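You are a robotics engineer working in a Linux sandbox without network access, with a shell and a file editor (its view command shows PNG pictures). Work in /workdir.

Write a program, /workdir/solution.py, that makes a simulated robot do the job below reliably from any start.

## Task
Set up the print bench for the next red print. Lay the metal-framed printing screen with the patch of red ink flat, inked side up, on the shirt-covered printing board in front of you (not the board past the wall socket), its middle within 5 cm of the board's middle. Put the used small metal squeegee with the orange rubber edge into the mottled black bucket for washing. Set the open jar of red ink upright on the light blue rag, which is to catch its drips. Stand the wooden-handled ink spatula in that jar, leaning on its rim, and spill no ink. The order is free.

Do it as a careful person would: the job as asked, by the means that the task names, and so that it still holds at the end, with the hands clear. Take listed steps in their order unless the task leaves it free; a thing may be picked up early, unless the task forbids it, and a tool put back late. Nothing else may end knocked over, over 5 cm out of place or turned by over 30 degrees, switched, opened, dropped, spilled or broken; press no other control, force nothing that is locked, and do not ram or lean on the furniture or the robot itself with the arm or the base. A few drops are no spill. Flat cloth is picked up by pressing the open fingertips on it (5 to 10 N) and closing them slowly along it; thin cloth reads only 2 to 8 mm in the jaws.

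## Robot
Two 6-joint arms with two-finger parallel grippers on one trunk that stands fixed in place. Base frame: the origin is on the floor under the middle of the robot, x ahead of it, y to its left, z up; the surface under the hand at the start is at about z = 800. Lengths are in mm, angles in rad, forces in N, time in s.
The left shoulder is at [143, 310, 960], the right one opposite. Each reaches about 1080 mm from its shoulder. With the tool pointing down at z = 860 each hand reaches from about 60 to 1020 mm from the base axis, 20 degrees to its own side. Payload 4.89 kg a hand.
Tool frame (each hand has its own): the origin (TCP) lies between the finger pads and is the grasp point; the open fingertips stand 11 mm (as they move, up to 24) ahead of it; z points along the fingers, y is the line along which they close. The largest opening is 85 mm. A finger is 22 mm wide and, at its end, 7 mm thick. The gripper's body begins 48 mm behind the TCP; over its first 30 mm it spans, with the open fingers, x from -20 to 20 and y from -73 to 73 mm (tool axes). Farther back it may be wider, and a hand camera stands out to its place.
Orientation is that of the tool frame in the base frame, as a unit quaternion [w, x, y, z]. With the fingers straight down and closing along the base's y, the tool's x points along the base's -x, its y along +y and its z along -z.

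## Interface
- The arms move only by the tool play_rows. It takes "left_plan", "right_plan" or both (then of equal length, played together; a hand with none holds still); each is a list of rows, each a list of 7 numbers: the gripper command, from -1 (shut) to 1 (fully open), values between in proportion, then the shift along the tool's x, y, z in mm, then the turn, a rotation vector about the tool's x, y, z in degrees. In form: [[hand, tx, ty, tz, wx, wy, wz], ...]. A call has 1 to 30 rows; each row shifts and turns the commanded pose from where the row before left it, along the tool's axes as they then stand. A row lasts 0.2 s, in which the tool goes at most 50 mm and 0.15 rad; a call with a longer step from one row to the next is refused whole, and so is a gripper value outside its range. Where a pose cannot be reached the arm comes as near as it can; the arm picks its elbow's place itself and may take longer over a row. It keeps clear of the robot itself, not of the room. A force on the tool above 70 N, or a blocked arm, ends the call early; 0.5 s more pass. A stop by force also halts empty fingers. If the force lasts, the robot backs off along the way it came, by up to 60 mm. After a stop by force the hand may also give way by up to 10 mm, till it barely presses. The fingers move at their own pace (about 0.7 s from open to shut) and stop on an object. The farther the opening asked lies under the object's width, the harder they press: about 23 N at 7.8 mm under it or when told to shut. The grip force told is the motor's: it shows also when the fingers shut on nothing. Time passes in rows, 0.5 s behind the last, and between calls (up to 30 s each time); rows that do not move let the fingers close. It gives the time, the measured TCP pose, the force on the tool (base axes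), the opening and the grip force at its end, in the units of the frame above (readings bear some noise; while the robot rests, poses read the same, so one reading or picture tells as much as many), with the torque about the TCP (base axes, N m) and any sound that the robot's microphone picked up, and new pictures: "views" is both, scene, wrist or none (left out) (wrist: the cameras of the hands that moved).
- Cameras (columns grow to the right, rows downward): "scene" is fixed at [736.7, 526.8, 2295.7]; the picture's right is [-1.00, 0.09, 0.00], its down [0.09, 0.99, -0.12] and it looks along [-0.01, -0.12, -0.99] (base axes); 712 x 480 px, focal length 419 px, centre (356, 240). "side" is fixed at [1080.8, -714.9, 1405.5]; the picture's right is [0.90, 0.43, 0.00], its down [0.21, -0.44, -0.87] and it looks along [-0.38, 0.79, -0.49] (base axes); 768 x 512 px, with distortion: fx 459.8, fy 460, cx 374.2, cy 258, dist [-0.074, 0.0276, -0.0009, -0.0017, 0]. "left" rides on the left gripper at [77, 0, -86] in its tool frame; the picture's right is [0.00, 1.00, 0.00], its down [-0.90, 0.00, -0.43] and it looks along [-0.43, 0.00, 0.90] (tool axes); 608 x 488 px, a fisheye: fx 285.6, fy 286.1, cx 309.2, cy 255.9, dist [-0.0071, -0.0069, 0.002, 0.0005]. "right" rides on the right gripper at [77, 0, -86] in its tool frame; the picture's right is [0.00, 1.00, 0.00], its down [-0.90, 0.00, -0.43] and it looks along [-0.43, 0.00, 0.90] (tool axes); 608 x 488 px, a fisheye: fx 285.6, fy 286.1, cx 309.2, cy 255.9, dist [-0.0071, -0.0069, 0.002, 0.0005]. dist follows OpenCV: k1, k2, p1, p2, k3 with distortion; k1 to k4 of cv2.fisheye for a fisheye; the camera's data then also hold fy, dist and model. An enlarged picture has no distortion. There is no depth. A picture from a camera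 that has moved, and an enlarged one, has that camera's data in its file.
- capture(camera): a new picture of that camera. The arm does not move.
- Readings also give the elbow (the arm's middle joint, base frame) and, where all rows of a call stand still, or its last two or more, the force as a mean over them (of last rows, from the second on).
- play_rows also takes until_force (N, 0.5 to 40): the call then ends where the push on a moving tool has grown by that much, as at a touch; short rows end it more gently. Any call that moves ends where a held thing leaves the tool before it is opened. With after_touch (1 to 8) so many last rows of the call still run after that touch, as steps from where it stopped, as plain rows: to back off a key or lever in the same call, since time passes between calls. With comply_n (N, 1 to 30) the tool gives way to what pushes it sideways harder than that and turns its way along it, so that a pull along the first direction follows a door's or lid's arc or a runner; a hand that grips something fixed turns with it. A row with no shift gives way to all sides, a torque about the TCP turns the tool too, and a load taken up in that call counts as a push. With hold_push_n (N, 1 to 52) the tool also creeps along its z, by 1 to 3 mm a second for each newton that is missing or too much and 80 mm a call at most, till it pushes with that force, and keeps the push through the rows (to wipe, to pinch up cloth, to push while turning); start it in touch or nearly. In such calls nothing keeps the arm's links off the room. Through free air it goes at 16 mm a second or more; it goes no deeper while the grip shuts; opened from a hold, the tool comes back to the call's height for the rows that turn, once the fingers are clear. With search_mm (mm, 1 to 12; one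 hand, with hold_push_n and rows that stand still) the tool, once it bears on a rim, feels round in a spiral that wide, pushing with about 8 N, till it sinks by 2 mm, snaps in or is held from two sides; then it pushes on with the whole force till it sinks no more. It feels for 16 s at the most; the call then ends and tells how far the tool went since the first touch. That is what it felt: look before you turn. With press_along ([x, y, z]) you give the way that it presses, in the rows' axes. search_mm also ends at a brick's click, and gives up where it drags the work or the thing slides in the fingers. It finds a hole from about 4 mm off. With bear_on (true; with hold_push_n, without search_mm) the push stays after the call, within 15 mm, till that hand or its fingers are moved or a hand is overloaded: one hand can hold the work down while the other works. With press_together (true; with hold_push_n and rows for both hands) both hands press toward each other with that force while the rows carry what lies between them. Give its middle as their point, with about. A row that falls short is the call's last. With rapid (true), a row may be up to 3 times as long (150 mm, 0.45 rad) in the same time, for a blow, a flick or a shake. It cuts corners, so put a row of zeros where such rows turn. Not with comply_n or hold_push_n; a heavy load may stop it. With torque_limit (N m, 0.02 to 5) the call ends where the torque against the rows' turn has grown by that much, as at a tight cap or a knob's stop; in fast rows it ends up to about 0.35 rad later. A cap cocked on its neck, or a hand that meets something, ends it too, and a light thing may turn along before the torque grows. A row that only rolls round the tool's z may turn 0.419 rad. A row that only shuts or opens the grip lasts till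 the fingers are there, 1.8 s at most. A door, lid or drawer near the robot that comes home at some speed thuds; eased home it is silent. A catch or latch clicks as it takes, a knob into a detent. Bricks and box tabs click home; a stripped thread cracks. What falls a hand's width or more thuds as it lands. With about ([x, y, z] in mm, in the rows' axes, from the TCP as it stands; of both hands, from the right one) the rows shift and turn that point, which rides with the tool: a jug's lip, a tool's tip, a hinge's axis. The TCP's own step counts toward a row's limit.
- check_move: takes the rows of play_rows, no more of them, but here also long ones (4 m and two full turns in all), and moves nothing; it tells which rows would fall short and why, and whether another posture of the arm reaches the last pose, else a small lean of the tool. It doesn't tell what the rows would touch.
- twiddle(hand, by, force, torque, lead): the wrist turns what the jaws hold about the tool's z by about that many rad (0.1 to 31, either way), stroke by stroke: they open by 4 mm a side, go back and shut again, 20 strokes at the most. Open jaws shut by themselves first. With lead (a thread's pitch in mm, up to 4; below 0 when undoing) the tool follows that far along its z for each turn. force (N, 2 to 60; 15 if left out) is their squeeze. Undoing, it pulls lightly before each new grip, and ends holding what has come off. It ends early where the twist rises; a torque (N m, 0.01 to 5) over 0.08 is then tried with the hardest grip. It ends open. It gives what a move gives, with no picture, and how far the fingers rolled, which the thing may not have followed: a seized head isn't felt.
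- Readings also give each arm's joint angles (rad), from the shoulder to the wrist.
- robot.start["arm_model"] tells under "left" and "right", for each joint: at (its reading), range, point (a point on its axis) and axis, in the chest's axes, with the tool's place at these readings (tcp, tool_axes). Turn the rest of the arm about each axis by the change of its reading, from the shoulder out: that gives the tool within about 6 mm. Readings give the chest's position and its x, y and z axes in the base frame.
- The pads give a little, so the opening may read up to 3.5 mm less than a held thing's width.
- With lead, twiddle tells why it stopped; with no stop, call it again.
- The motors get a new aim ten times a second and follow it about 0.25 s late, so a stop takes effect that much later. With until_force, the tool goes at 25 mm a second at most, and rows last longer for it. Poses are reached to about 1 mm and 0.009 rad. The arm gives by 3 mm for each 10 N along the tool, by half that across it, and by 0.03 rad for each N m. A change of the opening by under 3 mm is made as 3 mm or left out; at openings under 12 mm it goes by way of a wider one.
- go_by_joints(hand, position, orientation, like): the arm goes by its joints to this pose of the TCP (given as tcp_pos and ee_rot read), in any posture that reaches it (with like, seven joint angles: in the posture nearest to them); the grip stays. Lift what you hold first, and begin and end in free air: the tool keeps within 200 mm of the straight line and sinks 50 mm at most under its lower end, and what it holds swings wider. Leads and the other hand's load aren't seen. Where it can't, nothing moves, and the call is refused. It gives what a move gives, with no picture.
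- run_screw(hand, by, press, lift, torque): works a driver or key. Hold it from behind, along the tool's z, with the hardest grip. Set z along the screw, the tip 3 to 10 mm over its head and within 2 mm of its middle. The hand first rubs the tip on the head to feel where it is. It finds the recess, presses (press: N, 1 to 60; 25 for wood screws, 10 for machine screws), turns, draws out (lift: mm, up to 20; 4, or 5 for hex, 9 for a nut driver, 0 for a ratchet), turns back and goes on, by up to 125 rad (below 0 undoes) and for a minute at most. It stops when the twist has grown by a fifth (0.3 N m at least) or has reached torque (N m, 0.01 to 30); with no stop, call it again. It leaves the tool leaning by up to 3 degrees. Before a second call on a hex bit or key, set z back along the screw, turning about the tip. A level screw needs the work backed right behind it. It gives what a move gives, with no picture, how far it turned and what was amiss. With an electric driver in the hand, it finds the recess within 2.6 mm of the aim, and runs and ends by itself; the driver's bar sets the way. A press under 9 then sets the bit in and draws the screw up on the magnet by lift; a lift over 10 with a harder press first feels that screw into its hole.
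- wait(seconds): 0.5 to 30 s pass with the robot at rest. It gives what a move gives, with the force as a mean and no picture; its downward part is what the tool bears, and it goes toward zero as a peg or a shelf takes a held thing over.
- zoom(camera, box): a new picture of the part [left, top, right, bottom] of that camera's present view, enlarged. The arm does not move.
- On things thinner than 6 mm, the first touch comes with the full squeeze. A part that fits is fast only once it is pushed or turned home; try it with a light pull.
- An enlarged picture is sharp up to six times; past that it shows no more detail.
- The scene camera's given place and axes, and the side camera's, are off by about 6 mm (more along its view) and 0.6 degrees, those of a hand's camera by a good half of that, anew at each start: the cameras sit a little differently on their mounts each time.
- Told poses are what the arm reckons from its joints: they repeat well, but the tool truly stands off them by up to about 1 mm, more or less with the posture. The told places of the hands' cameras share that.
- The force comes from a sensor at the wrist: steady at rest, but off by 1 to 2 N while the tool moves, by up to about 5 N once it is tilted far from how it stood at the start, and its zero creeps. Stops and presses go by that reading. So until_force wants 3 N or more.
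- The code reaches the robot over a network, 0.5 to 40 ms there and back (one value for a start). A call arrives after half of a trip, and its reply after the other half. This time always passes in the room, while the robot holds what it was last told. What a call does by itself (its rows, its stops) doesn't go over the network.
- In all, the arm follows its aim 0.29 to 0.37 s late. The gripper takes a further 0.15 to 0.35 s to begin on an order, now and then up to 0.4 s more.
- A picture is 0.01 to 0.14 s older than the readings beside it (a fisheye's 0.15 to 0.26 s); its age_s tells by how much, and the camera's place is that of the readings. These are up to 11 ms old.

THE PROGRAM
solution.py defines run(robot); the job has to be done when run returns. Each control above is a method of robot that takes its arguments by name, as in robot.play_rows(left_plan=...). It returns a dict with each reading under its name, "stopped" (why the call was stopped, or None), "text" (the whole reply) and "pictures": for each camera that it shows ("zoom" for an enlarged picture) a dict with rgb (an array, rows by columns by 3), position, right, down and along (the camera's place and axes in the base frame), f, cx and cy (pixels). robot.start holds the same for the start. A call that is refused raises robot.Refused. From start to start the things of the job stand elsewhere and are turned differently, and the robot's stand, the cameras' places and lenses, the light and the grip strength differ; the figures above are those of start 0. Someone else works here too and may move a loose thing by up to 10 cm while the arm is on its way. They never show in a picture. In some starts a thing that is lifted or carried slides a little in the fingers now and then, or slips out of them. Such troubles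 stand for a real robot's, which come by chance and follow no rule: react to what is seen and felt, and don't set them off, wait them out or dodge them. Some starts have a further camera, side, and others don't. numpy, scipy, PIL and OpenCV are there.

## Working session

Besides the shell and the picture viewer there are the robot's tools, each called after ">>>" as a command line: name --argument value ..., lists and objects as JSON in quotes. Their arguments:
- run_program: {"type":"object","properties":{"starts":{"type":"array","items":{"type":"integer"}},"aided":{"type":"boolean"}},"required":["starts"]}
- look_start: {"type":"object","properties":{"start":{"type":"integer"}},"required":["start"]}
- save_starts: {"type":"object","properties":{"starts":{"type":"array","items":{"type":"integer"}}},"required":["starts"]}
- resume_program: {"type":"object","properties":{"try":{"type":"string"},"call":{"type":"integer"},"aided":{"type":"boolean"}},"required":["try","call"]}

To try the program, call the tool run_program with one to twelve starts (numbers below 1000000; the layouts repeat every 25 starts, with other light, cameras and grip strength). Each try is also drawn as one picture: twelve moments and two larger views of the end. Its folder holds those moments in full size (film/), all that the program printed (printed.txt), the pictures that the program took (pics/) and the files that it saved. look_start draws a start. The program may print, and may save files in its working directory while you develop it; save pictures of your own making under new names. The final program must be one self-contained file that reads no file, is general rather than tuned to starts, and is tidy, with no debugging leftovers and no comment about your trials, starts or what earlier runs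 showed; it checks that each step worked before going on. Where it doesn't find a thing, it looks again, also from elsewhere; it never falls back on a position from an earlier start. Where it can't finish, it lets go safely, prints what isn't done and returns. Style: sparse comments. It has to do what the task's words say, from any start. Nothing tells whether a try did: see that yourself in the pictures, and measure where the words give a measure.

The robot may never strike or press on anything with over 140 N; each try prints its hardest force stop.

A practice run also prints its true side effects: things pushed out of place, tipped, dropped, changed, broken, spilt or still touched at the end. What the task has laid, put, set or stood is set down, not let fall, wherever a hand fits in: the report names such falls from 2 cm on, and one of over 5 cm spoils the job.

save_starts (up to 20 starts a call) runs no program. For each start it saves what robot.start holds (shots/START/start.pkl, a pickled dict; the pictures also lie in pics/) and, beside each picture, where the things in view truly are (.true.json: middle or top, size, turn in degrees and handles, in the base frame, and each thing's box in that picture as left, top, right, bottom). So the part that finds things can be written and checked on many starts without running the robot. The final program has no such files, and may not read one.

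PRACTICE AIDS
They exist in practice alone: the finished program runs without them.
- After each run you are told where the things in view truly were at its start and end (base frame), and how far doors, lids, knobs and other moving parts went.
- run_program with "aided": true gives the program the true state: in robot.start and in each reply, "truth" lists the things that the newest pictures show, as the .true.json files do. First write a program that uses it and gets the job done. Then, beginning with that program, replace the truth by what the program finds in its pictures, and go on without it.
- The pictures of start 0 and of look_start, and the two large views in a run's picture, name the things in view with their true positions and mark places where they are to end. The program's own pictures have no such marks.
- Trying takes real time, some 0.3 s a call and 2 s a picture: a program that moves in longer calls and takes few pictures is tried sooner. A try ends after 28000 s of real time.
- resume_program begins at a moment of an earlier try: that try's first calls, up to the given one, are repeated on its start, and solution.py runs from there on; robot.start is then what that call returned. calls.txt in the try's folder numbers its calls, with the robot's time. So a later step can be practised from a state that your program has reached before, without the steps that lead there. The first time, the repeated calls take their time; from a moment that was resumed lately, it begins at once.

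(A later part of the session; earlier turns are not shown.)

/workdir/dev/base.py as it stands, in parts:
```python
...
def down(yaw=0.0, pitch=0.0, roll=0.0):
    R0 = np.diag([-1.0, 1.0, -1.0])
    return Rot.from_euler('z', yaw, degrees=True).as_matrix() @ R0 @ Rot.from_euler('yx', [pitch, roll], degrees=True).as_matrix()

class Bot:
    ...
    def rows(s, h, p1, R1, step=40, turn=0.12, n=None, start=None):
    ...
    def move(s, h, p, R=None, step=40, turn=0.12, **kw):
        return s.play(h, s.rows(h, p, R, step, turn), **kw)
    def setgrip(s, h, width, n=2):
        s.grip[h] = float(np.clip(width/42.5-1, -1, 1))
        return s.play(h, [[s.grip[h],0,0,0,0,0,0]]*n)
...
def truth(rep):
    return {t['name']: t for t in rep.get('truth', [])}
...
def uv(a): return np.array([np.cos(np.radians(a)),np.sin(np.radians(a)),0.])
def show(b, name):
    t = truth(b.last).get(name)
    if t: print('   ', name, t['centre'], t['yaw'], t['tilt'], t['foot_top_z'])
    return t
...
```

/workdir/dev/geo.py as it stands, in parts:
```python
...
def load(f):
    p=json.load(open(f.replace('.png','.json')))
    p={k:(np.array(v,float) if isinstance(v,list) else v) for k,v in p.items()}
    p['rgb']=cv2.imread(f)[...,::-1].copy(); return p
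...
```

```bash
cd /workdir; cat dev/e6.py; cat dev/summ.py; python dev/summ.py 0 25; cat shots/0/pics/000_scene.true.json
```

```text
def show(b, name):
    t = truth(b.last).get(name)
    if t: print('   ', name, t['centre'], t['yaw'], t['tilt'], t['foot_top_z'])
    return t
def frame(z, y):
    z = np.array(z,float); z/=np.linalg.norm(z); y = np.array(y,float); y-=z*(y@z); y/=np.linalg.norm(y)
    return np.stack([np.cross(y,z),y,z],1)
def uv(a): return np.array([np.cos(np.radians(a)),np.sin(np.radians(a)),0.])
def run(robot):
    b = Bot(robot); h='left'
    T = truth(robot.start)
    t = T['small squeegee']; P = np.array(T['left platen']['top']); B=np.array(T['small bucket']['centre'])
    edge = P[0]-613; wall = P[1]+900
    c = np.array(t['centre']); c[2]=0
    spot = np.array([edge+140, wall-135, 0])
    R = frame([0,.26,-.97],[0,1,0])
    b.grip[h]=-1
    b.move(h, c+[0,-40,1050], R)
    tip = c+4*uv(t['yaw']+90)+[0,0,818]
    b.move(h, tip-24*R[:,2]+[0,0,15], R)
    b.move(h, tip-24*R[:,2]-[0,0,8], R, step=2, until_force=4); b.rep(h,'touch')
    p=b.pose(h)[0]
    b.move(h, p+spot-c, R, step=8, hold_push_n=8); b.rep(h,'dragged'); print(b.last['text'][:300])
    b.move(h, b.pose(h)[0]+[0,0,60], R, views='wrist'); t=show(b,'small squeegee')
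    c = np.array(t['centre']); c[2]=0
    d = (-t['yaw']+90)%180-90
    y0 = 90-d
    b.grip[h]=70/42.5-1
    tip = c+4*uv(t['yaw']+90)+[0,0,818]
    b.move(h, tip+[0,0,50], down(y0))
    b.move(h, tip+[0,0,30], down(y0))
    b.move(h, tip+[0,0,5], down(y0), step=2, until_force=4); b.rep(h,'touch')
    p=b.pose(h)[0]
    b.move(h, p, down(90), turn=0.08, hold_push_n=8); b.rep(h,'turned'); show(b,'small squeegee')
    b.move(h, [edge+55,p[1],b.pose(h)[0][2]], down(90), step=8, hold_push_n=8); b.rep(h,'dragged');show(b,'small squeegee')
    b.grip[h]=-1+20/42.5
    b.move(h, b.pose(h)[0]+[0,0,30], None, step=15); 
    tip=np.array([edge+45,p[1],818])
    b.move(h, tip+[0,0,40], None); b.move(h, tip+[0,0,5], None, step=2, until_force=4); b.rep(h,'touch')
    b.move(h, b.pose(h)[0]+[-35,0,0], None, step=6, hold_push_n=8); b.rep(h,'dragged');show(b,'small squeegee')
    b.move(h, b.pose(h)[0]+[0,0,100], None, views='both'); t=show(b,'small squeegee')
    c = np.array(t['centre']); c[2]=0
    mid = c+4*uv(t['yaw']+90)
    for pit in (75,60,45):
        for sg in (1,-1):
            a=np.radians(pit); R = frame([np.sin(a),0,-np.cos(a)],[0,0,sg])
            rows=b.rows(h, mid+[-120,0,900], R, n=5); rows+=b.rows(h, mid+[-45,0,815], R, n=3, start=(mid+[-120,0,900],R))
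            print(pit,sg,R[:,0].round(1),robot.check_move(left_plan=rows)['text'][:400].replace('\n',' | '))
    a=np.radians(60); R = frame([np.sin(a),0,-np.cos(a)],[0,0,-1])
    f = mid+[-55+35,0,818.]
    up = -R[:,1]
    g = f - 16*up - 22*R[:,2]
    b.grip[h]=60/42.5-1
    b.move(h, g-60*R[:,2]+[0,0,30], R); b.move(h, g-50*R[:,2], R, views='wrist'); b.rep(h,'pre')
    b.move(h, g, R, step=10, until_force=6); b.rep(h,'in')
    b.setgrip(h,0,3); b.rep(h,'shut'); show(b,'small squeegee')
    for k in range(4):
        b.move(h, b.pose(h)[0]+[0,0,20], R, step=10, views='wrist' if k==3 else 'none'); b.rep(h,'up'); show(b,'small squeegee')
    b.move(h, [c[0]+60,c[1],1080], down(90)); b.rep(h,'hang'); show(b,'small squeegee')
    b.move(h, [B[0],B[1],1080], down(90), views='both'); b.rep(h,'over'); show(b,'small squeegee')
    b.move(h, [B[0],B[1],920], down(90), step=20, until_force=5);b.rep(h,'low')
    b.move(h, [B[0],B[1],860], down(90), step=3, until_force=4, views='wrist'); b.rep(h,'touch'); show(b,'small squeegee')
    b.setgrip(h,45); b.move(h, [B[0],B[1],1080], down(90), step=20, views='wrist'); show(b,'small squeegee')
import pickle,json,numpy as np,sys,os
for i in range(int(sys.argv[1]),int(sys.argv[2])):
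    s=pickle.load(open(f'shots/{i}/start.pkl','rb'))
    T={}
    for c in s['pictures']:
        for t in json.load(open(f'shots/{i}/pics/000_{c}.true.json'))['things']: T[t['name']]=t
    def f(n):
        t=T.get(n)
        if not t: return 'None'
        p=t.get('centre',t.get('top'))
        return '%d,%d,%d/%s'%(*p,int(t.get('yaw',0)))
    print(i,len(s['pictures']),'scr',f('inking screen'),'pl',f('left platen'),'sq',f('small squeegee'),'bk',f('small bucket'),'jar',f('red ink jar'),'rag',f('wiping rag'),'sp',f('ink spatula'),[k for k in T if k not in ('inking screen','left platen','small squeegee','small bucket','red ink jar','wiping rag','ink spatula','red jar')])
    print('      cam',s['pictures']['scene']['position'],s['pictures']['scene']['f'],s['pictures']['scene']['rgb'].shape,s['pictures']['left']['f'],s['pictures']['left'].get('model'),s['pictures']['left']['rgb'].shape,'L',s['left_tcp_pos'],'R',s['right_tcp_pos'],s['chest position'])
0 4 scr 931,780,827/-90 pl 928,140,812/-90 sq 372,896,810/149 bk 388,639,880/86 jar 366,10,843/26 rag 450,211,802/0 sp 363,-100,808/0 []
      cam [ 736.7  526.8 2295.7] 418.8 (480, 712, 3) 285.6 fisheye (488, 608, 3) L [426.4, 529.3, 1248.1] R [473.5, 7.8, 1176.1] [0.1, -0.2, 960.0]
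1 4 scr 981,730,827/-90 pl 978,90,812/-90 sq 488,897,810/1 bk 488,487,880/67 jar 531,-256,843/-164 rag 500,161,802/0 sp 413,-150,808/0 []
      cam [ 872.6  515.5 2277.9] 391.3 (480, 712, 3) 285.6 fisheye (488, 608, 3) L [467.1, 387.9, 1267.5] R [385.2, -46.2, 1201.6] [0.1, -0.1, 960.1]
2 4 scr 931,730,827/-90 pl 928,90,812/-90 sq 533,733,810/171 bk 444,443,880/-67 jar 506,-24,843/-26 rag 450,161,802/0 sp 363,-150,808/0 []
      cam [ 789.8  789.6 2214. ] 423.7 (480, 712, 3) 285.6 fisheye (488, 608, 3) L [539.8, 463.9, 1190.6] R [387.6, 12.7, 1195.5] [0.1, -0.1, 960.1]
3 4 scr 931,730,827/-90 pl 928,90,812/-90 sq 411,920,810/119 bk 450,453,880/-1 jar 359,-23,843/-55 rag 450,161,802/0 sp 363,-150,808/0 []
      cam [ 933.1   34.  2245.4] 362.1 (480, 712, 3) 285.6 fisheye (488, 608, 3) L [488.0, 566.0, 1209.1] R [387.8, 2.2, 1255.8] [-0.1, -0.0, 959.8]
4 4 scr 981,730,827/-90 pl 978,90,812/-90 sq 480,756,810/-72 bk 449,444,880/170 jar 463,-31,843/-153 rag 500,161,802/0 sp 413,-150,808/0 []
      cam [ 928.9  127.5 2262.2] 361.9 (480, 712, 3) 285.6 fisheye (488, 608, 3) L [407.8, 384.7, 1233.8] R [386.9, 20.8, 1270.3] [0.1, -0.1, 959.8]
5 4 scr 981,680,827/-90 pl 978,40,812/-90 sq 529,837,810/142 bk 487,451,880/67 jar 434,-78,843/-178 rag 500,111,802/0 sp 413,-200,808/0 []
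      cam [ 952.3  272.5 2292.9] 436.1 (480, 712, 3) 285.6 fisheye (488, 608, 3) L [422.2, 367.9, 1194.5] R [470.1, -61.2, 1187.1] [-0.0, 0.0, 960.2]
6 4 scr 931,730,827/-90 pl 928,90,812/-90 sq 375,779,810/24 bk 435,456,880/-90 jar 436,-13,843/-98 rag 450,161,802/0 sp 363,-150,808/0 []
      cam [ 782.   285.5 2280.4] 390.4 (480, 712, 3) 285.6 fisheye (488, 608, 3) L [427.3, 512.0, 1271.3] R [387.8, -3.4, 1227.5] [-0.2, -0.1, 960.0]
7 4 scr 981,780,827/-90 pl 978,140,812/-90 sq 427,815,810/12 bk 500,470,880/-90 jar 500,10,843/-90 rag 500,211,802/0 sp 413,-100,808/0 []
      cam [1189.1  147.4 2178.1] 385.1 (480, 712, 3) 285.6 fisheye (488, 608, 3) L [395.9, 397.0, 1268.3] R [470.8, 60.2, 1178.2] [-0.1, 0.2, 959.9]
8 4 scr 981,780,827/-90 pl 978,140,812/-90 sq 481,806,810/-180 bk 482,493,880/145 jar 552,25,843/-158 rag 500,211,802/0 sp 413,-100,808/0 []
      cam [ 814.5  155.5 2254.2] 416.6 (480, 712, 3) 285.6 fisheye (488, 608, 3) L [336.1, 448.5, 1260.4] R [386.8, 27.0, 1260.7] [-0.0, -0.1, 959.9]
9 4 scr 981,730,827/-90 pl 978,90,812/-90 sq 582,765,810/74 bk 484,465,880/-139 jar 578,-22,843/-177 rag 500,161,802/0 sp 413,-150,808/0 []
      cam [1180.6  545.6 2210.6] 428.0 (480, 712, 3) 285.6 fisheye (488, 608, 3) L [494.1, 519.6, 1186.1] R [387.4, -15.0, 1253.1] [-0.1, 0.0, 959.9]
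10 4 scr 981,730,827/-90 pl 978,90,812/-90 sq 526,857,810/12 bk 483,455,880/-134 jar 446,-248,843/94 rag 500,161,802/0 sp 413,-150,808/0 []
      cam [1007.5  604.2 2276.6] 413.3 (480, 712, 3) 285.6 fisheye (488, 608, 3) L [449.0, 336.2, 1211.6] R [387.6, -14.2, 1244.4] [-0.0, -0.1, 960.0]
11 4 scr 981,680,827/-90 pl 978,40,812/-90 sq 562,798,810/67 bk 495,427,880/16 jar 537,-100,843/5 rag 500,111,802/0 sp 413,-200,808/0 []
      cam [ 983.9   61.4 2241.5] 358.7 (480, 712, 3) 285.6 fisheye (488, 608, 3) L [476.8, 356.3, 1271.8] R [471.5, -49.5, 1175.3] [-0.2, 0.0, 960.1]
12 4 scr 989,802,827/-90 pl 978,140,812/-90 sq 551,970,810/30 bk 485,508,880/57 jar 415,29,843/173 rag 500,211,802/0 sp 413,-100,808/0 []
      cam [ 978.5  221.7 2276.2] 375.9 (480, 712, 3) 285.6 fisheye (488, 608, 3) L [276.1, 385.0, 1269.7] R [386.7, 29.8, 1268.1] [0.0, 0.0, 960.0]
13 4 scr 931,780,827/-90 pl 928,140,812/-90 sq 366,774,810/56 bk 475,478,880/-179 jar 385,19,843/104 rag 450,211,802/0 sp 363,-100,808/0 []
      cam [1103.1  553.  2227.6] 412.0 (480, 712, 3) 285.6 fisheye (488, 608, 3) L [510.4, 534.5, 1172.4] R [474.1, 15.9, 1180.4] [-0.1, -0.1, 960.0]
14 4 scr 881,530,827/-90 pl 878,-110,812/-90 sq 439,718,810/175 bk 367,287,880/-176 jar 388,-223,843/83 rag 400,-39,802/0 sp 313,-350,808/0 []
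      cam [1067.6  439.9 2225.1] 451.9 (480, 712, 3) 285.6 fisheye (488, 608, 3) L [422.7, 215.7, 1261.4] R [460.6, -110.7, 1199.4] [-0.0, 0.1, 960.1]
15 4 scr 881,630,827/-90 pl 878,-10,812/-90 sq 434,704,810/-150 bk 347,310,880/-177 jar 446,-130,843/57 rag 400,61,802/0 sp 313,-250,808/0 []
      cam [ 639.3   82.7 2290.6] 371.8 (480, 712, 3) 285.6 fisheye (488, 608, 3) L [439.7, 347.7, 1214.6] R [381.5, -76.2, 1231.4] [-0.1, -0.1, 959.9]
16 4 scr 981,680,827/-90 pl 978,40,812/-90 sq 477,876,810/-39 bk 472,435,880/56 jar 435,-86,843/-114 rag 500,111,802/0 sp 413,-200,808/0 []
      cam [ 943.1  402.  2308.6] 473.7 (480, 712, 3) 285.6 fisheye (488, 608, 3) L [506.6, 405.0, 1184.3] R [387.6, 16.6, 1199.6] [-0.1, -0.1, 960.0]
17 4 scr 931,680,827/-90 pl 928,40,812/-90 sq 368,749,810/68 bk 466,463,880/91 jar 470,-88,843/-68 rag 450,111,802/0 sp 363,-200,808/0 []
      cam [1130.    58.4 2187.7] 360.2 (480, 712, 3) 285.6 fisheye (488, 608, 3) L [487.2, 444.3, 1213.6] R [387.5, -13.7, 1183.1] [-0.0, -0.0, 959.8]
18 4 scr 981,730,827/-90 pl 978,90,812/-90 sq 406,737,810/-16 bk 514,433,880/-80 jar 544,-41,843/-107 rag 500,161,802/0 sp 413,-150,808/0 []
      cam [ 952.4  336.1 2271.9] 418.2 (480, 712, 3) 285.6 fisheye (488, 608, 3) L [494.5, 399.8, 1264.6] R [387.2, 7.2, 1218.0] [-0.1, -0.0, 960.2]
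19 4 scr 931,680,827/-90 pl 928,40,812/-90 sq 479,784,810/89 bk 475,442,880/175 jar 432,-83,843/118 rag 450,111,802/0 sp 363,-200,808/0 []
      cam [ 811.4  603.1 2258.3] 404.4 (480, 712, 3) 285.6 fisheye (488, 608, 3) L [480.0, 456.1, 1185.5] R [387.2, 19.5, 1224.6] [-0.1, 0.0, 960.1]
20 4 scr 881,730,827/-90 pl 878,90,812/-90 sq 391,708,810/57 bk 415,432,880/90 jar 316,-22,843/101 rag 400,161,802/0 sp 313,-150,808/0 []
      cam [1095.6  254.3 2217.8] 399.7 (480, 712, 3) 285.6 fisheye (488, 608, 3) L [457.3, 473.8, 1234.5] R [387.6, -5.3, 1246.0] [0.0, 0.2, 960.2]
21 4 scr 931,730,827/-90 pl 928,90,812/-90 sq 492,921,810/-154 bk 458,384,880/-178 jar 467,-264,843/138 rag 450,161,802/0 sp 363,-150,808/0 []
      cam [ 925.1  341.1 2316.3] 453.9 (480, 712, 3) 285.6 fisheye (488, 608, 3) L [471.0, 509.6, 1182.8] R [387.1, -29.4, 1187.3] [-0.1, -0.2, 960.0]
22 4 scr 981,730,827/-90 pl 978,90,812/-90 sq 548,647,810/-92 bk 512,406,880/-2 jar 561,-31,843/-164 rag 500,161,802/0 sp 413,-150,808/0 []
      cam [ 771.7  275.9 2281.1] 340.5 (480, 712, 3) 285.6 fisheye (488, 608, 3) L [374.6, 417.1, 1270.6] R [387.8, 13.4, 1255.5] [0.1, -0.1, 960.1]
23 4 scr 981,730,827/-90 pl 978,90,812/-90 sq 491,828,810/-27 bk 518,423,880/-174 jar 449,-40,843/-75 rag 500,161,802/0 sp 413,-150,808/0 []
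      cam [ 863.   592.4 2277.5] 407.6 (480, 712, 3) 285.6 fisheye (488, 608, 3) L [424.9, 481.0, 1257.1] R [387.1, -31.8, 1269.9] [-0.0, 0.2, 959.9]
24 4 scr 931,680,827/-90 pl 928,40,812/-90 sq 520,758,810/93 bk 480,339,880/180 jar 517,-61,843/-86 rag 450,111,802/0 sp 363,-200,808/0 []
      cam [1038.8  552.1 2228.9] 475.4 (480, 712, 3) 285.6 fisheye (488, 608, 3) L [448.2, 336.2, 1259.2] R [470.3, -62.1, 1189.8] [-0.0, -0.0, 960.0]
{"time_s": 0.0, "things": [{"name": "inking screen", "centre": [931.0, 780.0, 827.0], "size": [450.0, 632.0, 30.0], "yaw": -90.0, "tilt": 0, "foot_top_z": [812.0, 842.0], "handles": [[630.0, 780.0, 830.0], [925.0, 990.0, 830.0], [1220.0, 780.0, 830.0]], "box": [211, 291, 404, 442]}, {"name": "left platen", "top": [928.0, 140.0, 812.0], "size": [520.0, 650.0], "yaw": -90.0}, {"name": "small squeegee", "centre": [372.0, 896.0, 810.0], "size": [110.0, 112.0, 24.0], "yaw": 149.0, "tilt": 4, "foot_top_z": [794.0, 825.0], "box": [449, 362, 491, 407]}, {"name": "small bucket", "centre": [388.0, 639.0, 880.0], "size": [232.0, 226.0, 161.0], "yaw": 86.0, "tilt": 0, "foot_top_z": [800.0, 961.0], "box": [430, 274, 507, 351]}, {"name": "red ink jar", "centre": [366.0, 10.0, 843.0], "size": [112.0, 112.0, 85.0], "yaw": 26.0, "tilt": 0, "foot_top_z": [800.0, 885.0], "box": [431, 114, 465, 151]}, {"name": "wiping rag", "centre": [450.0, 211.0, 802.0], "corners": [[551.0, 126.0, 800.0], [535.0, 315.0, 800.0], [345.0, 298.0, 800.0], [360.0, 107.0, 800.0]], "top_z": 814.0, "own_corners": [[345.0, 298.0, 800.0], [360.0, 107.0, 800.0], [551.0, 126.0, 800.0], [535.0, 315.0, 800.0]], "lies_open": 0.96, "box": [397, 164, 458, 223]}, {"name": "ink spatula", "centre": [363.0, -100.0, 808.0], "size": [206.0, 38.0, 16.0], "yaw": 0.0, "tilt": 0, "foot_top_z": [800.0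, 816.0], "box": [414, 104, 470, 116]}, {"name": "red jar", "top": [366.0, 10.0, 804.0], "size": [71.0, 71.0], "yaw": 26.0}]}
```

View /workdir/start0/pics/000_scene.png

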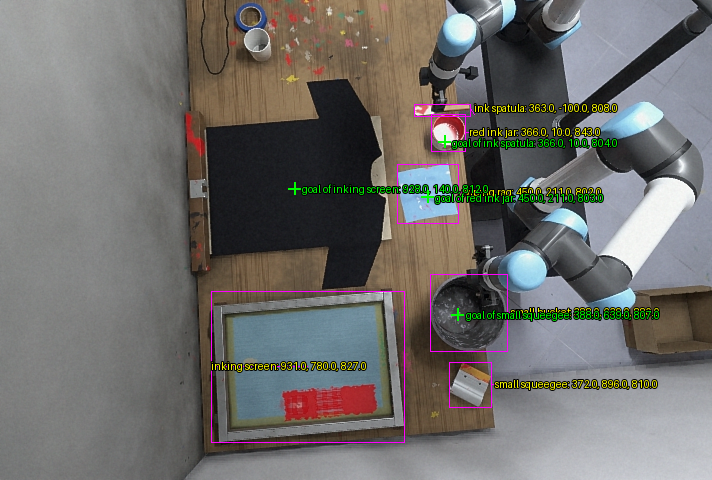

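View /workdir/start0/pics/000_side.png

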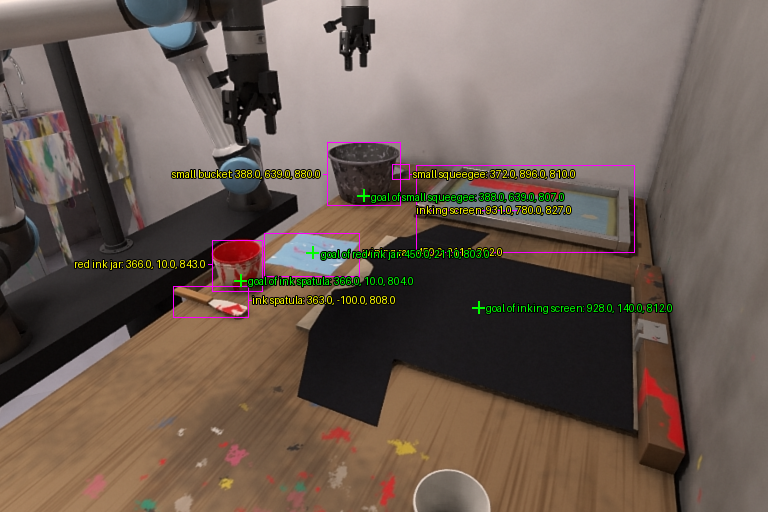

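```bash
cd /workdir; python -c "
import pickle
s=pickle.load(open('shots/0/start.pkl','rb'))
print(s.keys())
import json
for h in ('left','right'):
    m=s['arm_model'][h]
    print(h, json.dumps(m,default=lambda o:o.tolist()))
print(s['text'][:1500])
"; cat dev/e7.py; cat runs/009_start14/printed.txt | tail -20; cat runs/009_start14/calls.txt | head -20
```

```text
dict_keys(['stopped', 'text', 'time', 'left_tcp_pos', 'left_ee_rot', 'left_wrist_force', 'left_wrist_torque', 'left_width', 'left_grasp_force', 'left_joint angles', 'left_elbow', 'right_tcp_pos', 'right_ee_rot', 'right_wrist_force', 'right_wrist_torque', 'right_width', 'right_grasp_force', 'right_joint angles', 'right_elbow', 'chest position', 'chest axes', 'pictures', 'arm_model'])
left {"at": [-0.64822, -0.27489, 0.0, 1.5324, 1.25908, 1.56957, -0.64682], "range": [[-2.96706, 2.96706], [-1.65806, 1.95477], [0.0, 0.0], [0.03491, 2.86234], [-1.15192, 4.76475], [-2.96706, 2.96706], [-3.05433, 3.05433]], "point": [[60.0, 420.0, 0.0], [143.3, 310.0, 0.0], [143.3, 310.0, 0.0], [-27.7, 344.8, 409.0], [269.6, 569.9, 529.8], [346.2, 468.7, 529.8], [426.2, 529.1, 430.0]], "axis": [[0.0, 0.0, -1.0], [-0.6038, 0.7972, 0.0], [0.0, 0.0, 0.0], [-0.6038, 0.7972, 0.0], [0.6038, -0.7972, 0.0], [0.7972, 0.6038, 0.0015], [-0.0019, 0.0, 1.0]], "slides": [false, false, false, false, false, false, false], "tcp": [426.4, 529.1, 288.0], "tool_axes": [[-1.0, -0.0014, -0.0019], [-0.0014, 1.0, 0.0], [0.0019, 0.0, -1.0]]}
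right {"at": [0.57561, 0.21293, 0.0, 1.24931, 1.46328, 1.57149, 0.57282], "range": [[-2.96706, 2.96706], [-1.65806, 1.95477], [0.0, 0.0], [0.03491, 2.86234], [-1.15192, 4.76475], [-2.96706, 2.96706], [-3.05433, 3.05433]], "point": [[60.0, -420.0, 0.0], [-15.1, -304.2, 0.0], [-15.1, -304.2, 0.0], [131.5, -365.2, 415.4], [458.4, -153.1, 457.9], [389.3, -46.6, 457.9], [473.3, 7.8, 358.0]], "axis": [[0.0, 0.0, 1.0], [-0.5444, 0.8388, 0.0], [0.0, 0.0, 0.0], [-0.5444, 0.8388, 0.0], [0.5444, -0.8388, 0.0], [-0.8388, -0.5444, -0.001], [0.0013, -0.0001, -1.0]], "slides": [false, false, false, false, false, false, false], "tcp": [473.5, 7.8, 215.9], "tool_axes": [[-1.0, -0.0028, -0.0013], [-0.0028, 1.0, -0.0001], [0.0013, -0.0001, -1.0]]}
time: 0.0
left_tcp_pos: [426.4, 529.3, 1248.1]
left_ee_rot: [0.001, -0.001, 1.0, 0.0]
left_wrist_force: [0.0, 0.0, 0.0]
left_wrist_torque: [0.0, 0.0, 0.0]
left_width: 85.2
left_grasp_force: 0.1
left_joint angles: [-0.648, -0.274, 0.0, 1.532, 1.258, 1.569, -0.648]
left_elbow: [-27.9, 345.1, 1369.0]
right_tcp_pos: [473.5, 7.8, 1176.1]
right_ee_rot: [0.001, -0.002, 1.0, 0.0]
right_wrist_force: [0.0, 0.0, 0.0]
right_wrist_torque: [0.0, 0.0, 0.0]
right_width: 85.2
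right_grasp_force: 0.0
right_joint angles: [0.576, 0.213, 0.0, 1.25, 1.463, 1.571, 0.572]
right_elbow: [132.1, -365.0, 1375.0]
chest position: [0.1, -0.2, 960.0]
chest axes: [[1.0, 0.0, 0.0], [0.0, 1.0, 0.0], [0.0, 0.0, 1.0]]
def run(robot):
    b = Bot(robot); h='left'
    b.move('right',[450,-450,1150],down(0))
    b.move(h,[330,690,950],down(90)); b.rep(h); print(fold(h,*b.pose(h)))
    for y in (600,650,700):
      for az in (0,-20,-40):
        for pit in (45,60,75):
          out=[]
          for back,up in ((0,0),(45,0),(0,60)):
            a=np.radians(pit); R = frame(np.sin(a)*uv(az)-[0,0,np.cos(a)],[0,0,-1])
            p=np.array([248,y+242*np.sin(a)*np.sin(np.radians(az)),815+up])-back*R[:,2]
            t=robot.check_move(left_plan=b.rows(h,p,R,n=1))['text']
            out.append(('ok ' if 'every row' in t else 'NO '+t.split('(row 1: ')[-1][:40].replace('the arm would meet ',''))+str(fold(h,p,R)).replace('np.float64',''))
          print(y,az,pit,' | '.join(out))
600 -40 60 NO the robot's body; sho((-2.24), (-0.25), 95) | NO the robot's body; sho((-2.29), (-0.27), 135) | NO the robot's body; sho((-2.24), (-0.63), 142)
600 -40 75 NO the robot's body; sho((-2.36), (0.31), 96) | NO the robot's body; sho((-2.38), (0.21), 137) | NO the robot's body; sho((-2.36), (-0.25), 120)
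650 0 45 NO the robot's body; sho((-2.11), (-0.21), 122) | NO the robot's body; sho((-2.25), (-0.42), 151) | NO the robot's body; sho((-2.11), (-0.53), 165)
650 0 60 NO the robot's body; sho((-2.28), (0.01), 132) | NO the robot's body; sho((-2.42), (-0.12), 156) | NO the robot's body; sho((-2.28), (-0.34), 164)
650 0 75 NO the robot's body; sho((-2.37), (0.33), 158) | NO the robot's body; sho((-2.51), (0.26), 177) | NO the robot's body; sho((-2.37), (-0.03), 173)
650 -20 45 NO the robot's body; sho((-2.07), (-0.26), 139) | NO the robot's body; sho((-2.17), (-0.38), 172) | NO the robot's body; sho((-2.07), (-0.53), 182)
650 -20 60 NO the robot's body; sho((-2.23), (-0.02), 143) | NO the robot's body; sho((-2.33), (-0.09), 174) | NO the robot's body; sho((-2.23), (-0.34), 176)
650 -20 75 NO the robot's body; sho((-2.32), (0.31), 161) | NO the robot's body; sho((-2.41), (0.27), 191) | NO the robot's body; sho((-2.32), (-0.03), 177)
650 -40 45 NO the robot's body; sho((-1.93), (-0.25), 151) | NO the robot's body; sho((-2.0), (-0.33), 187) | NO the robot's body; sho((-1.93), (-0.5), 193)
650 -40 60 NO the robot's body; sho((-2.07), (-0.02), 149) | NO the robot's body; sho((-2.13), (-0.07), 185) | NO the robot's body; sho((-2.07), (-0.33), 182)
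650 -40 75 NO the robot's body; sho((-2.15), (0.31), 161) | NO the robot's body; sho((-2.21), (0.27), 197) | NO the robot's body; sho((-2.15), (-0.03), 176)
700 0 45 ok ((-2.01), (-0.0), 167) | ok ((-2.12), (-0.18), 189) | ok ((-2.01), (-0.28), 198)
700 0 60 ok ((-2.14), (0.15), 179) | ok ((-2.27), (0.03), 200) | ok ((-2.14), (-0.13), 203)
700 0 75 ok ((-2.22), (0.37), 210) | ok ((-2.35), (0.32), 227) | ok ((-2.22), (0.1), 221)
700 -20 45 ok ((-1.97), (-0.06), 184) | ok ((-2.06), (-0.17), 213) | ok ((-1.97), (-0.3), 217)
700 -20 60 ok ((-2.1), (0.11), 194) | ok ((-2.19), (0.05), 222) | ok ((-2.1), (-0.14), 219)
700 -20 75 ok ((-2.18), (0.36), 217) | ok ((-2.27), (0.33), 244) | NO the robot's body; sho((-2.18), (0.1), 228)
700 -40 45 ok ((-1.86), (-0.07), 197) | ok ((-1.92), (-0.14), 231) | ok ((-1.86), (-0.29), 231)
700 -40 60 ok ((-1.97), (0.11), 202) | ok ((-2.03), (0.07), 236) | NO the robot's body; sho((-1.97), (-0.14), 227)
700 -40 75 ok ((-2.04), (0.35), 218) | ok ((-2.1), (0.34), 252) | NO the robot's body; sho((-2.04), (0.1), 230)
1 2.5 s play_rows
2 6.2 s play_rows
3 6.2 s check_move
4 6.2 s check_move
5 6.2 s check_move
6 6.2 s check_move
7 6.2 s check_move
8 6.2 s check_move
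9 6.2 s check_move
10 6.2 s check_move
11 6.2 s check_move
12 6.2 s check_move
13 6.2 s check_move
14 6.2 s check_move
15 6.2 s check_move
16 6.2 s check_move
17 6.2 s check_move
18 6.3 s check_move
19 6.3 s check_move
20 6.3 s check_move
```

```bash
cd /workdir; cat > dev/arm.py <<'EOF'
def links(h, p, R):
    """Capsules (a, b, radius) of the arm with the tool at p, R, and the shoulder-wrist distance."""
    s = 1 if h == 'left' else -1
    base = np.array([60., 420.*s, 960.]); p = np.array(p, float)
    p5 = p - 242*R[:, 2]; w = p5 - base
    a = np.arctan2(w[1], w[0]) + s*np.arcsin(min(1, 133.5/np.hypot(*w[:2])))
    d = np.array([np.cos(a), np.sin(a), 0]); n = np.array([-d[1], d[0], 0])
    v = np.cross(R[:, 2], n); v /= np.linalg.norm(v)
    w4 = w - 100*v; r = np.hypot(w4@d, w4[2])
    e = np.arctan2(w4[2], w4@d) + np.arccos(np.clip((425**2+r*r-392**2)/(2*425*r), -1, 1))
    elbow = base + 425*(np.cos(e)*d + [0, 0, np.sin(e)])
    p4 = base + (w4@d)*d + [0, 0, w4[2]]
    m = -s*n
    caps = dict(shoulder=(base+38*m, base+160*m, 62), upper=(base+138*m, elbow+138*m, 52), elbow=(elbow+27*m, elbow+147*m, 57),
                fore=(elbow+7*m, p4+7*m, 40), w1=(p4-13*m, p4+127*m, 42), w2=(p5-110*v, p5+10*v, 42),
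                hand=(p5-20*R[:, 2], p-95*R[:, 2], 42), knuckles=(p+R@[0, -50, -68], p+R@[0, 50, -68], 23),
                cam=(p+R@[77, -12, -95], p+R@[77, 12, -95], 24))
    return caps, r
def clear(h, p, R, bucket=None, wall=None):
    caps, r = links(h, p, R); out = []
    for k, (a, b, rad) in caps.items():
        P = a + np.linspace(0, 1, 25)[:, None]*(b-a)
        if bucket is not None:
            dr = np.hypot(*(P[:, :2]-bucket[:2]).T)-116; dz = P[:, 2]-961
            out.append((round(float(np.hypot(np.maximum(dr, 0), np.maximum(dz, 0)).min()-rad)), k+'/bucket'))
        if wall is not None:
            out.append((round(float(wall-P[:, 1].max()-rad)), k+'/wall'))
    return min(out), int(r)
EOF
cat > dev/lay.py <<'EOF'
import json,pickle,numpy as np
def layout(i):
    s=pickle.load(open(f'/workdir/shots/{i}/start.pkl','rb')); T={}
    for c in s['pictures']:
        for t in json.load(open(f'/workdir/shots/{i}/pics/000_{c}.true.json'))['things']: T[t['name']]=t
    return s,T
EOF
cat > /tmp/t.py <<'EOF'
import sys; sys.path.insert(0,'/workdir/dev')
exec(open('/workdir/dev/base.py').read()); exec(open('/workdir/dev/arm.py').read())
from lay import layout
for i in range(25):
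    s,T=layout(i); c=np.array(T['left platen']['top']); B=np.array(T['small bucket']['centre']); S=np.array(T['inking screen']['centre'])
    R=down(0,-30); wall=c[1]+900
    def path(h,a,b): 
        o=[clear(h,np.array(a)+(np.array(b)-np.array(a))*t,R,B,wall) for t in np.linspace(0,1,12)]
        return min(x[0] for x in o), max(x[1] for x in o)
    x0=S[0]-301
    print(i,'s1',path('left',[x0+280,S[1]-210,842],[x0+268,c[1]+5,842]),'L2',path('left',[x0+340,c[1]+425,842],[x0+340,c[1]+210,842]),'R2',path('right',[x0+205,c[1]+5,842],[x0+205,c[1]-210,842])[1])
EOF
python /tmp/t.py
```

```text
0 s1 ((90, 'fore/bucket'), 670) L2 ((108, 'fore/bucket'), 704) R2 765
1 s1 ((63, 'fore/bucket'), 736) L2 ((71, 'fore/bucket'), 751) R2 774
2 s1 ((71, 'fore/bucket'), 689) L2 ((91, 'fore/bucket'), 701) R2 733
3 s1 ((66, 'fore/bucket'), 689) L2 ((88, 'fore/bucket'), 701) R2 733
4 s1 ((86, 'fore/bucket'), 736) L2 ((68, 'upper/bucket'), 751) R2 774
5 s1 ((66, 'fore/bucket'), 756) L2 ((73, 'fore/bucket'), 760) R2 745
6 s1 ((75, 'fore/bucket'), 689) L2 ((94, 'upper/bucket'), 701) R2 733
7 s1 ((57, 'fore/bucket'), 718) L2 ((68, 'fore/bucket'), 754) R2 804
8 s1 ((65, 'fore/bucket'), 718) L2 ((73, 'fore/bucket'), 754) R2 804
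9 s1 ((66, 'fore/bucket'), 736) L2 ((74, 'fore/bucket'), 751) R2 774
10 s1 ((67, 'fore/bucket'), 736) L2 ((74, 'fore/bucket'), 751) R2 774
11 s1 ((63, 'fore/bucket'), 756) L2 ((69, 'fore/bucket'), 760) R2 745
12 s1 ((65, 'fore/bucket'), 725) L2 ((70, 'fore/bucket'), 762) R2 810
13 s1 ((48, 'fore/bucket'), 670) L2 ((74, 'fore/bucket'), 704) R2 765
14 s1 ((80, 'upper/bucket'), 750) L2 ((65, 'upper/bucket'), 708) R2 582
15 s1 ((53, 'upper/bucket'), 692) L2 ((44, 'upper/bucket'), 673) R2 633
16 s1 ((75, 'fore/bucket'), 756) L2 ((77, 'fore/bucket'), 760) R2 745
17 s1 ((57, 'fore/bucket'), 711) L2 ((79, 'fore/bucket'), 710) R2 704
18 s1 ((53, 'fore/bucket'), 736) L2 ((63, 'fore/bucket'), 751) R2 774
19 s1 ((53, 'fore/bucket'), 711) L2 ((76, 'fore/bucket'), 710) R2 704
20 s1 ((64, 'fore/bucket'), 643) L2 ((94, 'upper/bucket'), 651) R2 694
21 s1 ((67, 'fore/bucket'), 689) L2 ((88, 'fore/bucket'), 701) R2 733
22 s1 ((55, 'fore/bucket'), 736) L2 ((64, 'fore/bucket'), 751) R2 774
23 s1 ((51, 'fore/bucket'), 736) L2 ((61, 'fore/bucket'), 751) R2 774
24 s1 ((58, 'fore/bucket'), 711) L2 ((79, 'fore/bucket'), 710) R2 704
```

```bash
cd /workdir; cat >> dev/base.py <<'EOF'
def both(b, pl, Rl, pr, Rr, step=40, turn=0.12, **kw):
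    n = max(len(b.rows('left', pl, Rl, step, turn)), len(b.rows('right', pr, Rr, step, turn)))
    L, Rw = b.rows('left', pl, Rl, n=n), b.rows('right', pr, Rr, n=n)
    for i in range(0, n, 30):
        b.last = b.r.play_rows(left_plan=L[i:i+30], right_plan=Rw[i:i+30], **kw)
        if b.last['stopped']: print('STOP', b.last['stopped']); break
def brief(b, h, tag=''):
    l = b.last
    print(tag, h[0], l[h+'_tcp_pos'], 'F', l[h+'_wrist_force'], 'T', l[h+'_wrist_torque'], 'w', l[h+'_width'], 'g', l[h+'_grasp_force'])
EOF
cat > dev/e8.py <<'EOF'
def run(robot):
    b = Bot(robot); h='left'
    T = truth(robot.start); c = np.array(T['left platen']['top']); S = np.array(T['inking screen']['centre'])
    R = down(0,-30)
    def look():
        b.last = robot.capture(camera='scene') if False else b.last
    g = np.array([S[0]-301+280, S[1]-210, 842.])
    b.grip[h]=60/42.5-1; b.grip['right']=60/42.5-1
    b.move(h, g+[-60,0,260], R); b.move(h, g+[0,0,50], R); b.move(h, g, R, step=10); brief(b,h,'at')
    b.setgrip(h,0,3); brief(b,h,'shut')
    Rl = Rot.from_euler('x',-2.6,degrees=True).as_matrix()@R
    b.move(h, g+[0,0,20], Rl, step=7); brief(b,h,'lift')
    e = np.array([c[0]-12-301+280, c[1]+15, 862.])
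    b.move(h, e, Rl, step=25, views='both'); brief(b,h,'slid'); show(b,'inking screen')
    b.move(h, e-[0,0,19], R, step=5); brief(b,h,'down')
    b.setgrip(h,60); b.move(h, e+[0,0,100], R, views='both'); t=show(b,'inking screen'); S=np.array(t['centre']); yaw=t['yaw']+90
    ex, ey = uv(yaw), uv(yaw+90); Rs = down(yaw,-30)
    sr = min(295, 870-(S[0]-301)); sl = 590-sr
    gl = S+(sl-301)*ex+210*ey; gr = S+(sr-301)*ex-210*ey; gl[2]=842; gr[2]=843
    b.move(h, gl+[0,0,100], Rs)
    b.move('right', gr+[-60,0,250], Rs)
    both(b, gl+[0,0,40], Rs, gr+[0,0,40], Rs); both(b, gl, Rs, gr, Rs, step=10); brief(b,'left','at'); brief(b,'right')
    b.grip={'left':-1.,'right':-1.}
    b.last=robot.play_rows(left_plan=[[-1,0,0,0,0,0,0]]*3,right_plan=[[-1,0,0,0,0,0,0]]*3); brief(b,'left','shut'); brief(b,'right')
    both(b, gl+[0,0,20], Rs, gr+[0,0,20], Rs, step=7, views='scene'); brief(b,'left','up'); brief(b,'right'); show(b,'inking screen')
    C = c+[-12,0,0]; hl = C+[sl-301,210,0]; hr = C+[sr-301,-210,0]; hl[2]=862; hr[2]=863
    both(b, hl, R, hr, R, step=20, views='scene'); brief(b,'left','over'); brief(b,'right'); show(b,'inking screen')
    both(b, hl-[0,0,30], R, hr-[0,0,30], R, step=2, until_force=5); brief(b,'left','down'); brief(b,'right')
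    b.grip={'left':.4,'right':.4}
    b.last=robot.play_rows(left_plan=[[.4,0,0,0,0,0,0]]*3,right_plan=[[.4,0,0,0,0,0,0]]*3)
    both(b, hl+[-60,0,150], R, hr+[-60,0,150], R, views='both'); show(b,'inking screen')
EOF
cat dev/base.py dev/e8.py > solution.py
```

```text
(no output)
```

>>> run_program --starts '[0,7]' --aided true

```text
start 0: the program ran to its end; ended at 40 s after 19 calls; force stops 0; side effects: none; picture: runs/010_start0/film.png
truly, at the start (base frame, mm): inking screen middle [931.0, 780.0, 827.0], turned -90.0 degrees; left platen top [928.0, 140.0, 812.0], turned -90.0 degrees; small squeegee middle [372.0, 896.0, 810.0], turned 149.0 degrees; small bucket middle [388.0, 639.0, 880.0], turned 86.0 degrees; red ink jar middle [366.0, 10.0, 843.0], turned 26.0 degrees; wiping rag middle [450.0, 211.0, 802.0], its own corners [[345.0, 298.0, 800.0], [360.0, 107.0, 800.0], [551.0, 126.0, 800.0], [535.0, 315.0, 800.0]], 96% lying open; ink spatula middle [363.0, -100.0, 808.0], turned 0.0 degrees; red jar top [366.0, 10.0, 804.0], turned 26.0 degrees
truly, at the end (base frame, mm): inking screen middle [916.0, 233.0, 829.0], turned -90.0 degrees; left platen top [928.0, 140.0, 812.0], turned -90.0 degrees; small squeegee middle [372.0, 896.0, 810.0], turned 149.0 degrees; small bucket middle [388.0, 639.0, 880.0], turned 86.0 degrees; red ink jar middle [366.0, 10.0, 843.0], turned 26.0 degrees; wiping rag middle [450.0, 211.0, 802.0], its own corners [[345.0, 298.0, 800.0], [360.0, 107.0, 800.0], [551.0, 126.0, 800.0], [535.0, 315.0, 800.0]], 96% lying open; ink spatula middle [363.0, -100.0, 808.0], turned 0.0 degrees; red jar top [366.0, 10.0, 804.0], turned 26.0 degrees; black shirt middle [906.0, 138.0, 811.0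], its own corners [[1240.0, -100.0, 814.0], [1241.0, 374.0, 813.0], [705.0, 526.0, 801.0], [705.0, -251.0, 801.0]], 100% lying open; clean cup middle [1020.0, -380.0, 843.0], turned -90.0 degrees
at l [909.7, 569.9, 842.5] F [0.7, 0.7, -0.2] T [-0.12, 0.08, -0.01] w 60.5 g 0.0
shut l [909.6, 569.8, 842.5] F [0.9, 3.3, -0.6] T [-0.01, -0.17, -0.01] w 30.0 g 23.7
lift l [909.6, 569.6, 861.3] F [0.2, 0.9, -6.0] T [-0.29, 0.27, -0.06] w 30.0 g 22.9
slid l [893.4, 154.7, 860.3] F [0.4, 2.6, -6.5] T [-0.23, -0.03, 0.1] w 30.0 g 22.5
    inking screen [914.0, 364.0, 833.0] -90.0 2 [812.0, 855.0]
down l [894.6, 154.8, 850.1] F [-2.9, 0.4, 7.3] T [-0.24, 0.09, -0.14] w 30.0 g 23.0
    inking screen [915.0, 364.0, 828.0] -90.0 0 [812.0, 845.0]
at l [948.6, 573.7, 842.6] F [0.5, 0.4, 0.3] T [-0.08, 0.06, -0.01] w 59.5 g 0.1
 r [869.5, 154.4, 842.8] F [-0.6, -0.5, -0.8] T [0.07, -0.11, 0.04] w 60.0 g 0.1
shut l [948.6, 574.2, 843.0] F [1.1, 3.1, 0.7] T [-0.08, -0.05, 0.3] w 30.0 g 23.2
 r [869.4, 154.3, 844.2] F [-1.5, -2.6, 1.3] T [-0.03, -0.2, 0.08] w 30.0 g 22.6
up l [948.0, 573.7, 858.0] F [3.2, 3.6, -5.8] T [0.0, 0.11, 0.23] w 30.0 g 22.6
 r [870.3, 153.9, 856.2] F [-2.7, -3.2, -6.1] T [0.01, -0.17, 0.31] w 30.0 g 23.0
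    inking screen [915.0, 363.0, 842.0] -90.0 0 [825.0, 859.0]
STOP stopped in row 7 (left hand): the held thing left the tool; the commanded pose is now the measured one
over l [947.4, 450.3, 865.4] F [0.7, 0.8, 1.0] T [-0.1, 0.05, -0.02] w 0.0 g 17.3
 r [869.4, 31.3, 865.2] F [-1.2, 1.6, -6.3] T [-0.3, -0.27, 0.11] w 30.7 g 23.0
    inking screen [916.0, 240.0, 836.0] -90.0 4 [807.0, 866.0]
STOP stopped in row 5 (left hand): the force on the tool changed by as much as was asked; the commanded pose now lies on the row's line, as far along as the tool got
down l [948.0, 444.5, 866.1] F [0.6, -0.9, 3.2] T [-0.13, 0.11, 0.01] w 0.0 g 17.2
 r [869.2, 25.9, 863.9] F [-0.8, -0.3, -5.9] T [-0.51, -0.1, -0.01] w 30.5 g 22.4
    inking screen [916.0, 233.0, 829.0] -90.0 0 [813.0, 845.0]

start 7: the program ran to its end; ended at 43 s after 19 calls; force stops 0; side effects: none; picture: runs/010_start7/film.png
truly, at the start (base frame, mm): inking screen middle [981.0, 780.0, 827.0], turned -90.0 degrees; left platen top [978.0, 140.0, 812.0], turned -90.0 degrees; small squeegee middle [427.0, 815.0, 810.0], turned 12.0 degrees; small bucket middle [500.0, 470.0, 880.0], turned -90.0 degrees; red ink jar middle [500.0, 10.0, 843.0], turned -90.0 degrees; wiping rag middle [500.0, 211.0, 802.0], its own corners [[395.0, 298.0, 800.0], [410.0, 107.0, 800.0], [601.0, 126.0, 800.0], [585.0, 315.0, 800.0]], 96% lying open; ink spatula middle [413.0, -100.0, 808.0], turned 0.0 degrees; red jar top [500.0, 10.0, 804.0], turned -90.0 degrees
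truly, at the end (base frame, mm): inking screen middle [965.0, 141.0, 829.0], turned -90.0 degrees; left platen top [978.0, 140.0, 812.0], turned -90.0 degrees; small squeegee middle [427.0, 815.0, 810.0], turned 12.0 degrees; small bucket middle [500.0, 470.0, 880.0], turned -90.0 degrees; red ink jar middle [500.0, 10.0, 843.0], turned -90.0 degrees; wiping rag middle [500.0, 211.0, 802.0], its own corners [[395.0, 298.0, 800.0], [410.0, 107.0, 800.0], [601.0, 126.0, 800.0], [585.0, 315.0, 800.0]], 96% lying open; ink spatula middle [413.0, -100.0, 808.0], turned 0.0 degrees; red jar top [500.0, 10.0, 804.0], turned -90.0 degrees; black shirt middle [957.0, 140.0, 811.0], its own corners [[1290.0, -100.0, 814.0], [1291.0, 380.0, 813.0], [755.0, 531.0, 801.0], [755.0, -251.0, 801.0]], 100% lying open; clean cup middle [1070.0, -380.0, 843.0], turned -90.0 degrees
at l [959.6, 570.5, 840.9] F [1.1, -0.7, 1.1] T [0.09, 0.18, 0.06] w 60.4 g 0.1
shut l [959.6, 570.0, 841.1] F [0.8, -2.3, 0.8] T [0.32, 0.31, 0.07] w 30.0 g 31.2
lift l [960.3, 571.0, 861.1] F [1.5, 0.7, -4.5] T [0.08, 0.15, 0.02] w 30.0 g 30.5
slid l [946.7, 155.7, 862.7] F [-0.2, 0.8, -5.0] T [0.11, 0.19, 0.19] w 30.0 g 30.7
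    inking screen [966.0, 365.0, 835.0] -89.0 2 [812.0, 859.0]
down l [945.7, 154.7, 848.6] F [-0.5, -1.0, 5.6] T [-0.22, 0.45, 0.19] w 30.0 g 30.5
    inking screen [965.0, 365.0, 828.0] -90.0 0 [812.0, 845.0]
at l [1048.2, 574.7, 842.7] F [0.8, -1.1, 1.6] T [0.14, 0.18, 0.1] w 60.8 g 0.0
 r [870.0, 154.3, 842.6] F [1.0, -1.7, 0.9] T [0.21, 0.08, 0.1] w 60.4 g 0.0
shut l [1048.1, 575.7, 843.0] F [0.8, 1.4, 2.4] T [-0.03, 0.45, 0.04] w 30.0 g 30.4
 r [869.6, 153.9, 843.1] F [-0.5, -6.1, 4.2] T [0.53, 0.4, 0.55] w 30.0 g 31.4
up l [1048.4, 576.0, 856.7] F [4.7, 4.8, -4.6] T [0.04, 0.12, 0.3] w 30.0 g 30.5
 r [870.1, 154.5, 857.5] F [-2.7, -6.7, -4.5] T [0.23, 0.05, 0.3] w 30.0 g 30.5
    inking screen [966.0, 366.0, 843.0] -90.0 0 [826.0, 859.0]
over l [1046.7, 351.4, 862.4] F [5.1, 3.9, -3.6] T [0.09, 0.22, 0.57] w 30.0 g 30.9
 r [867.5, -69.8, 863.6] F [-4.3, -6.2, -5.2] T [0.03, -0.03, 0.63] w 30.0 g 31.0
    inking screen [964.0, 141.0, 848.0] -90.0 0 [831.0, 866.0]
STOP stopped in row 13 (left hand): the force on the tool changed by as much as was asked; the commanded pose now lies on the row's line, as far along as the tool got
down l [1048.5, 351.1, 844.4] F [2.1, 0.5, 2.2] T [0.02, 0.26, 0.05] w 30.0 g 30.6
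 r [869.8, -70.0, 843.3] F [-2.6, -3.9, 1.1] T [0.18, 0.09, 0.48] w 30.0 g 30.8
    inking screen [965.0, 141.0, 829.0] -90.0 0 [814.0, 844.0]
```

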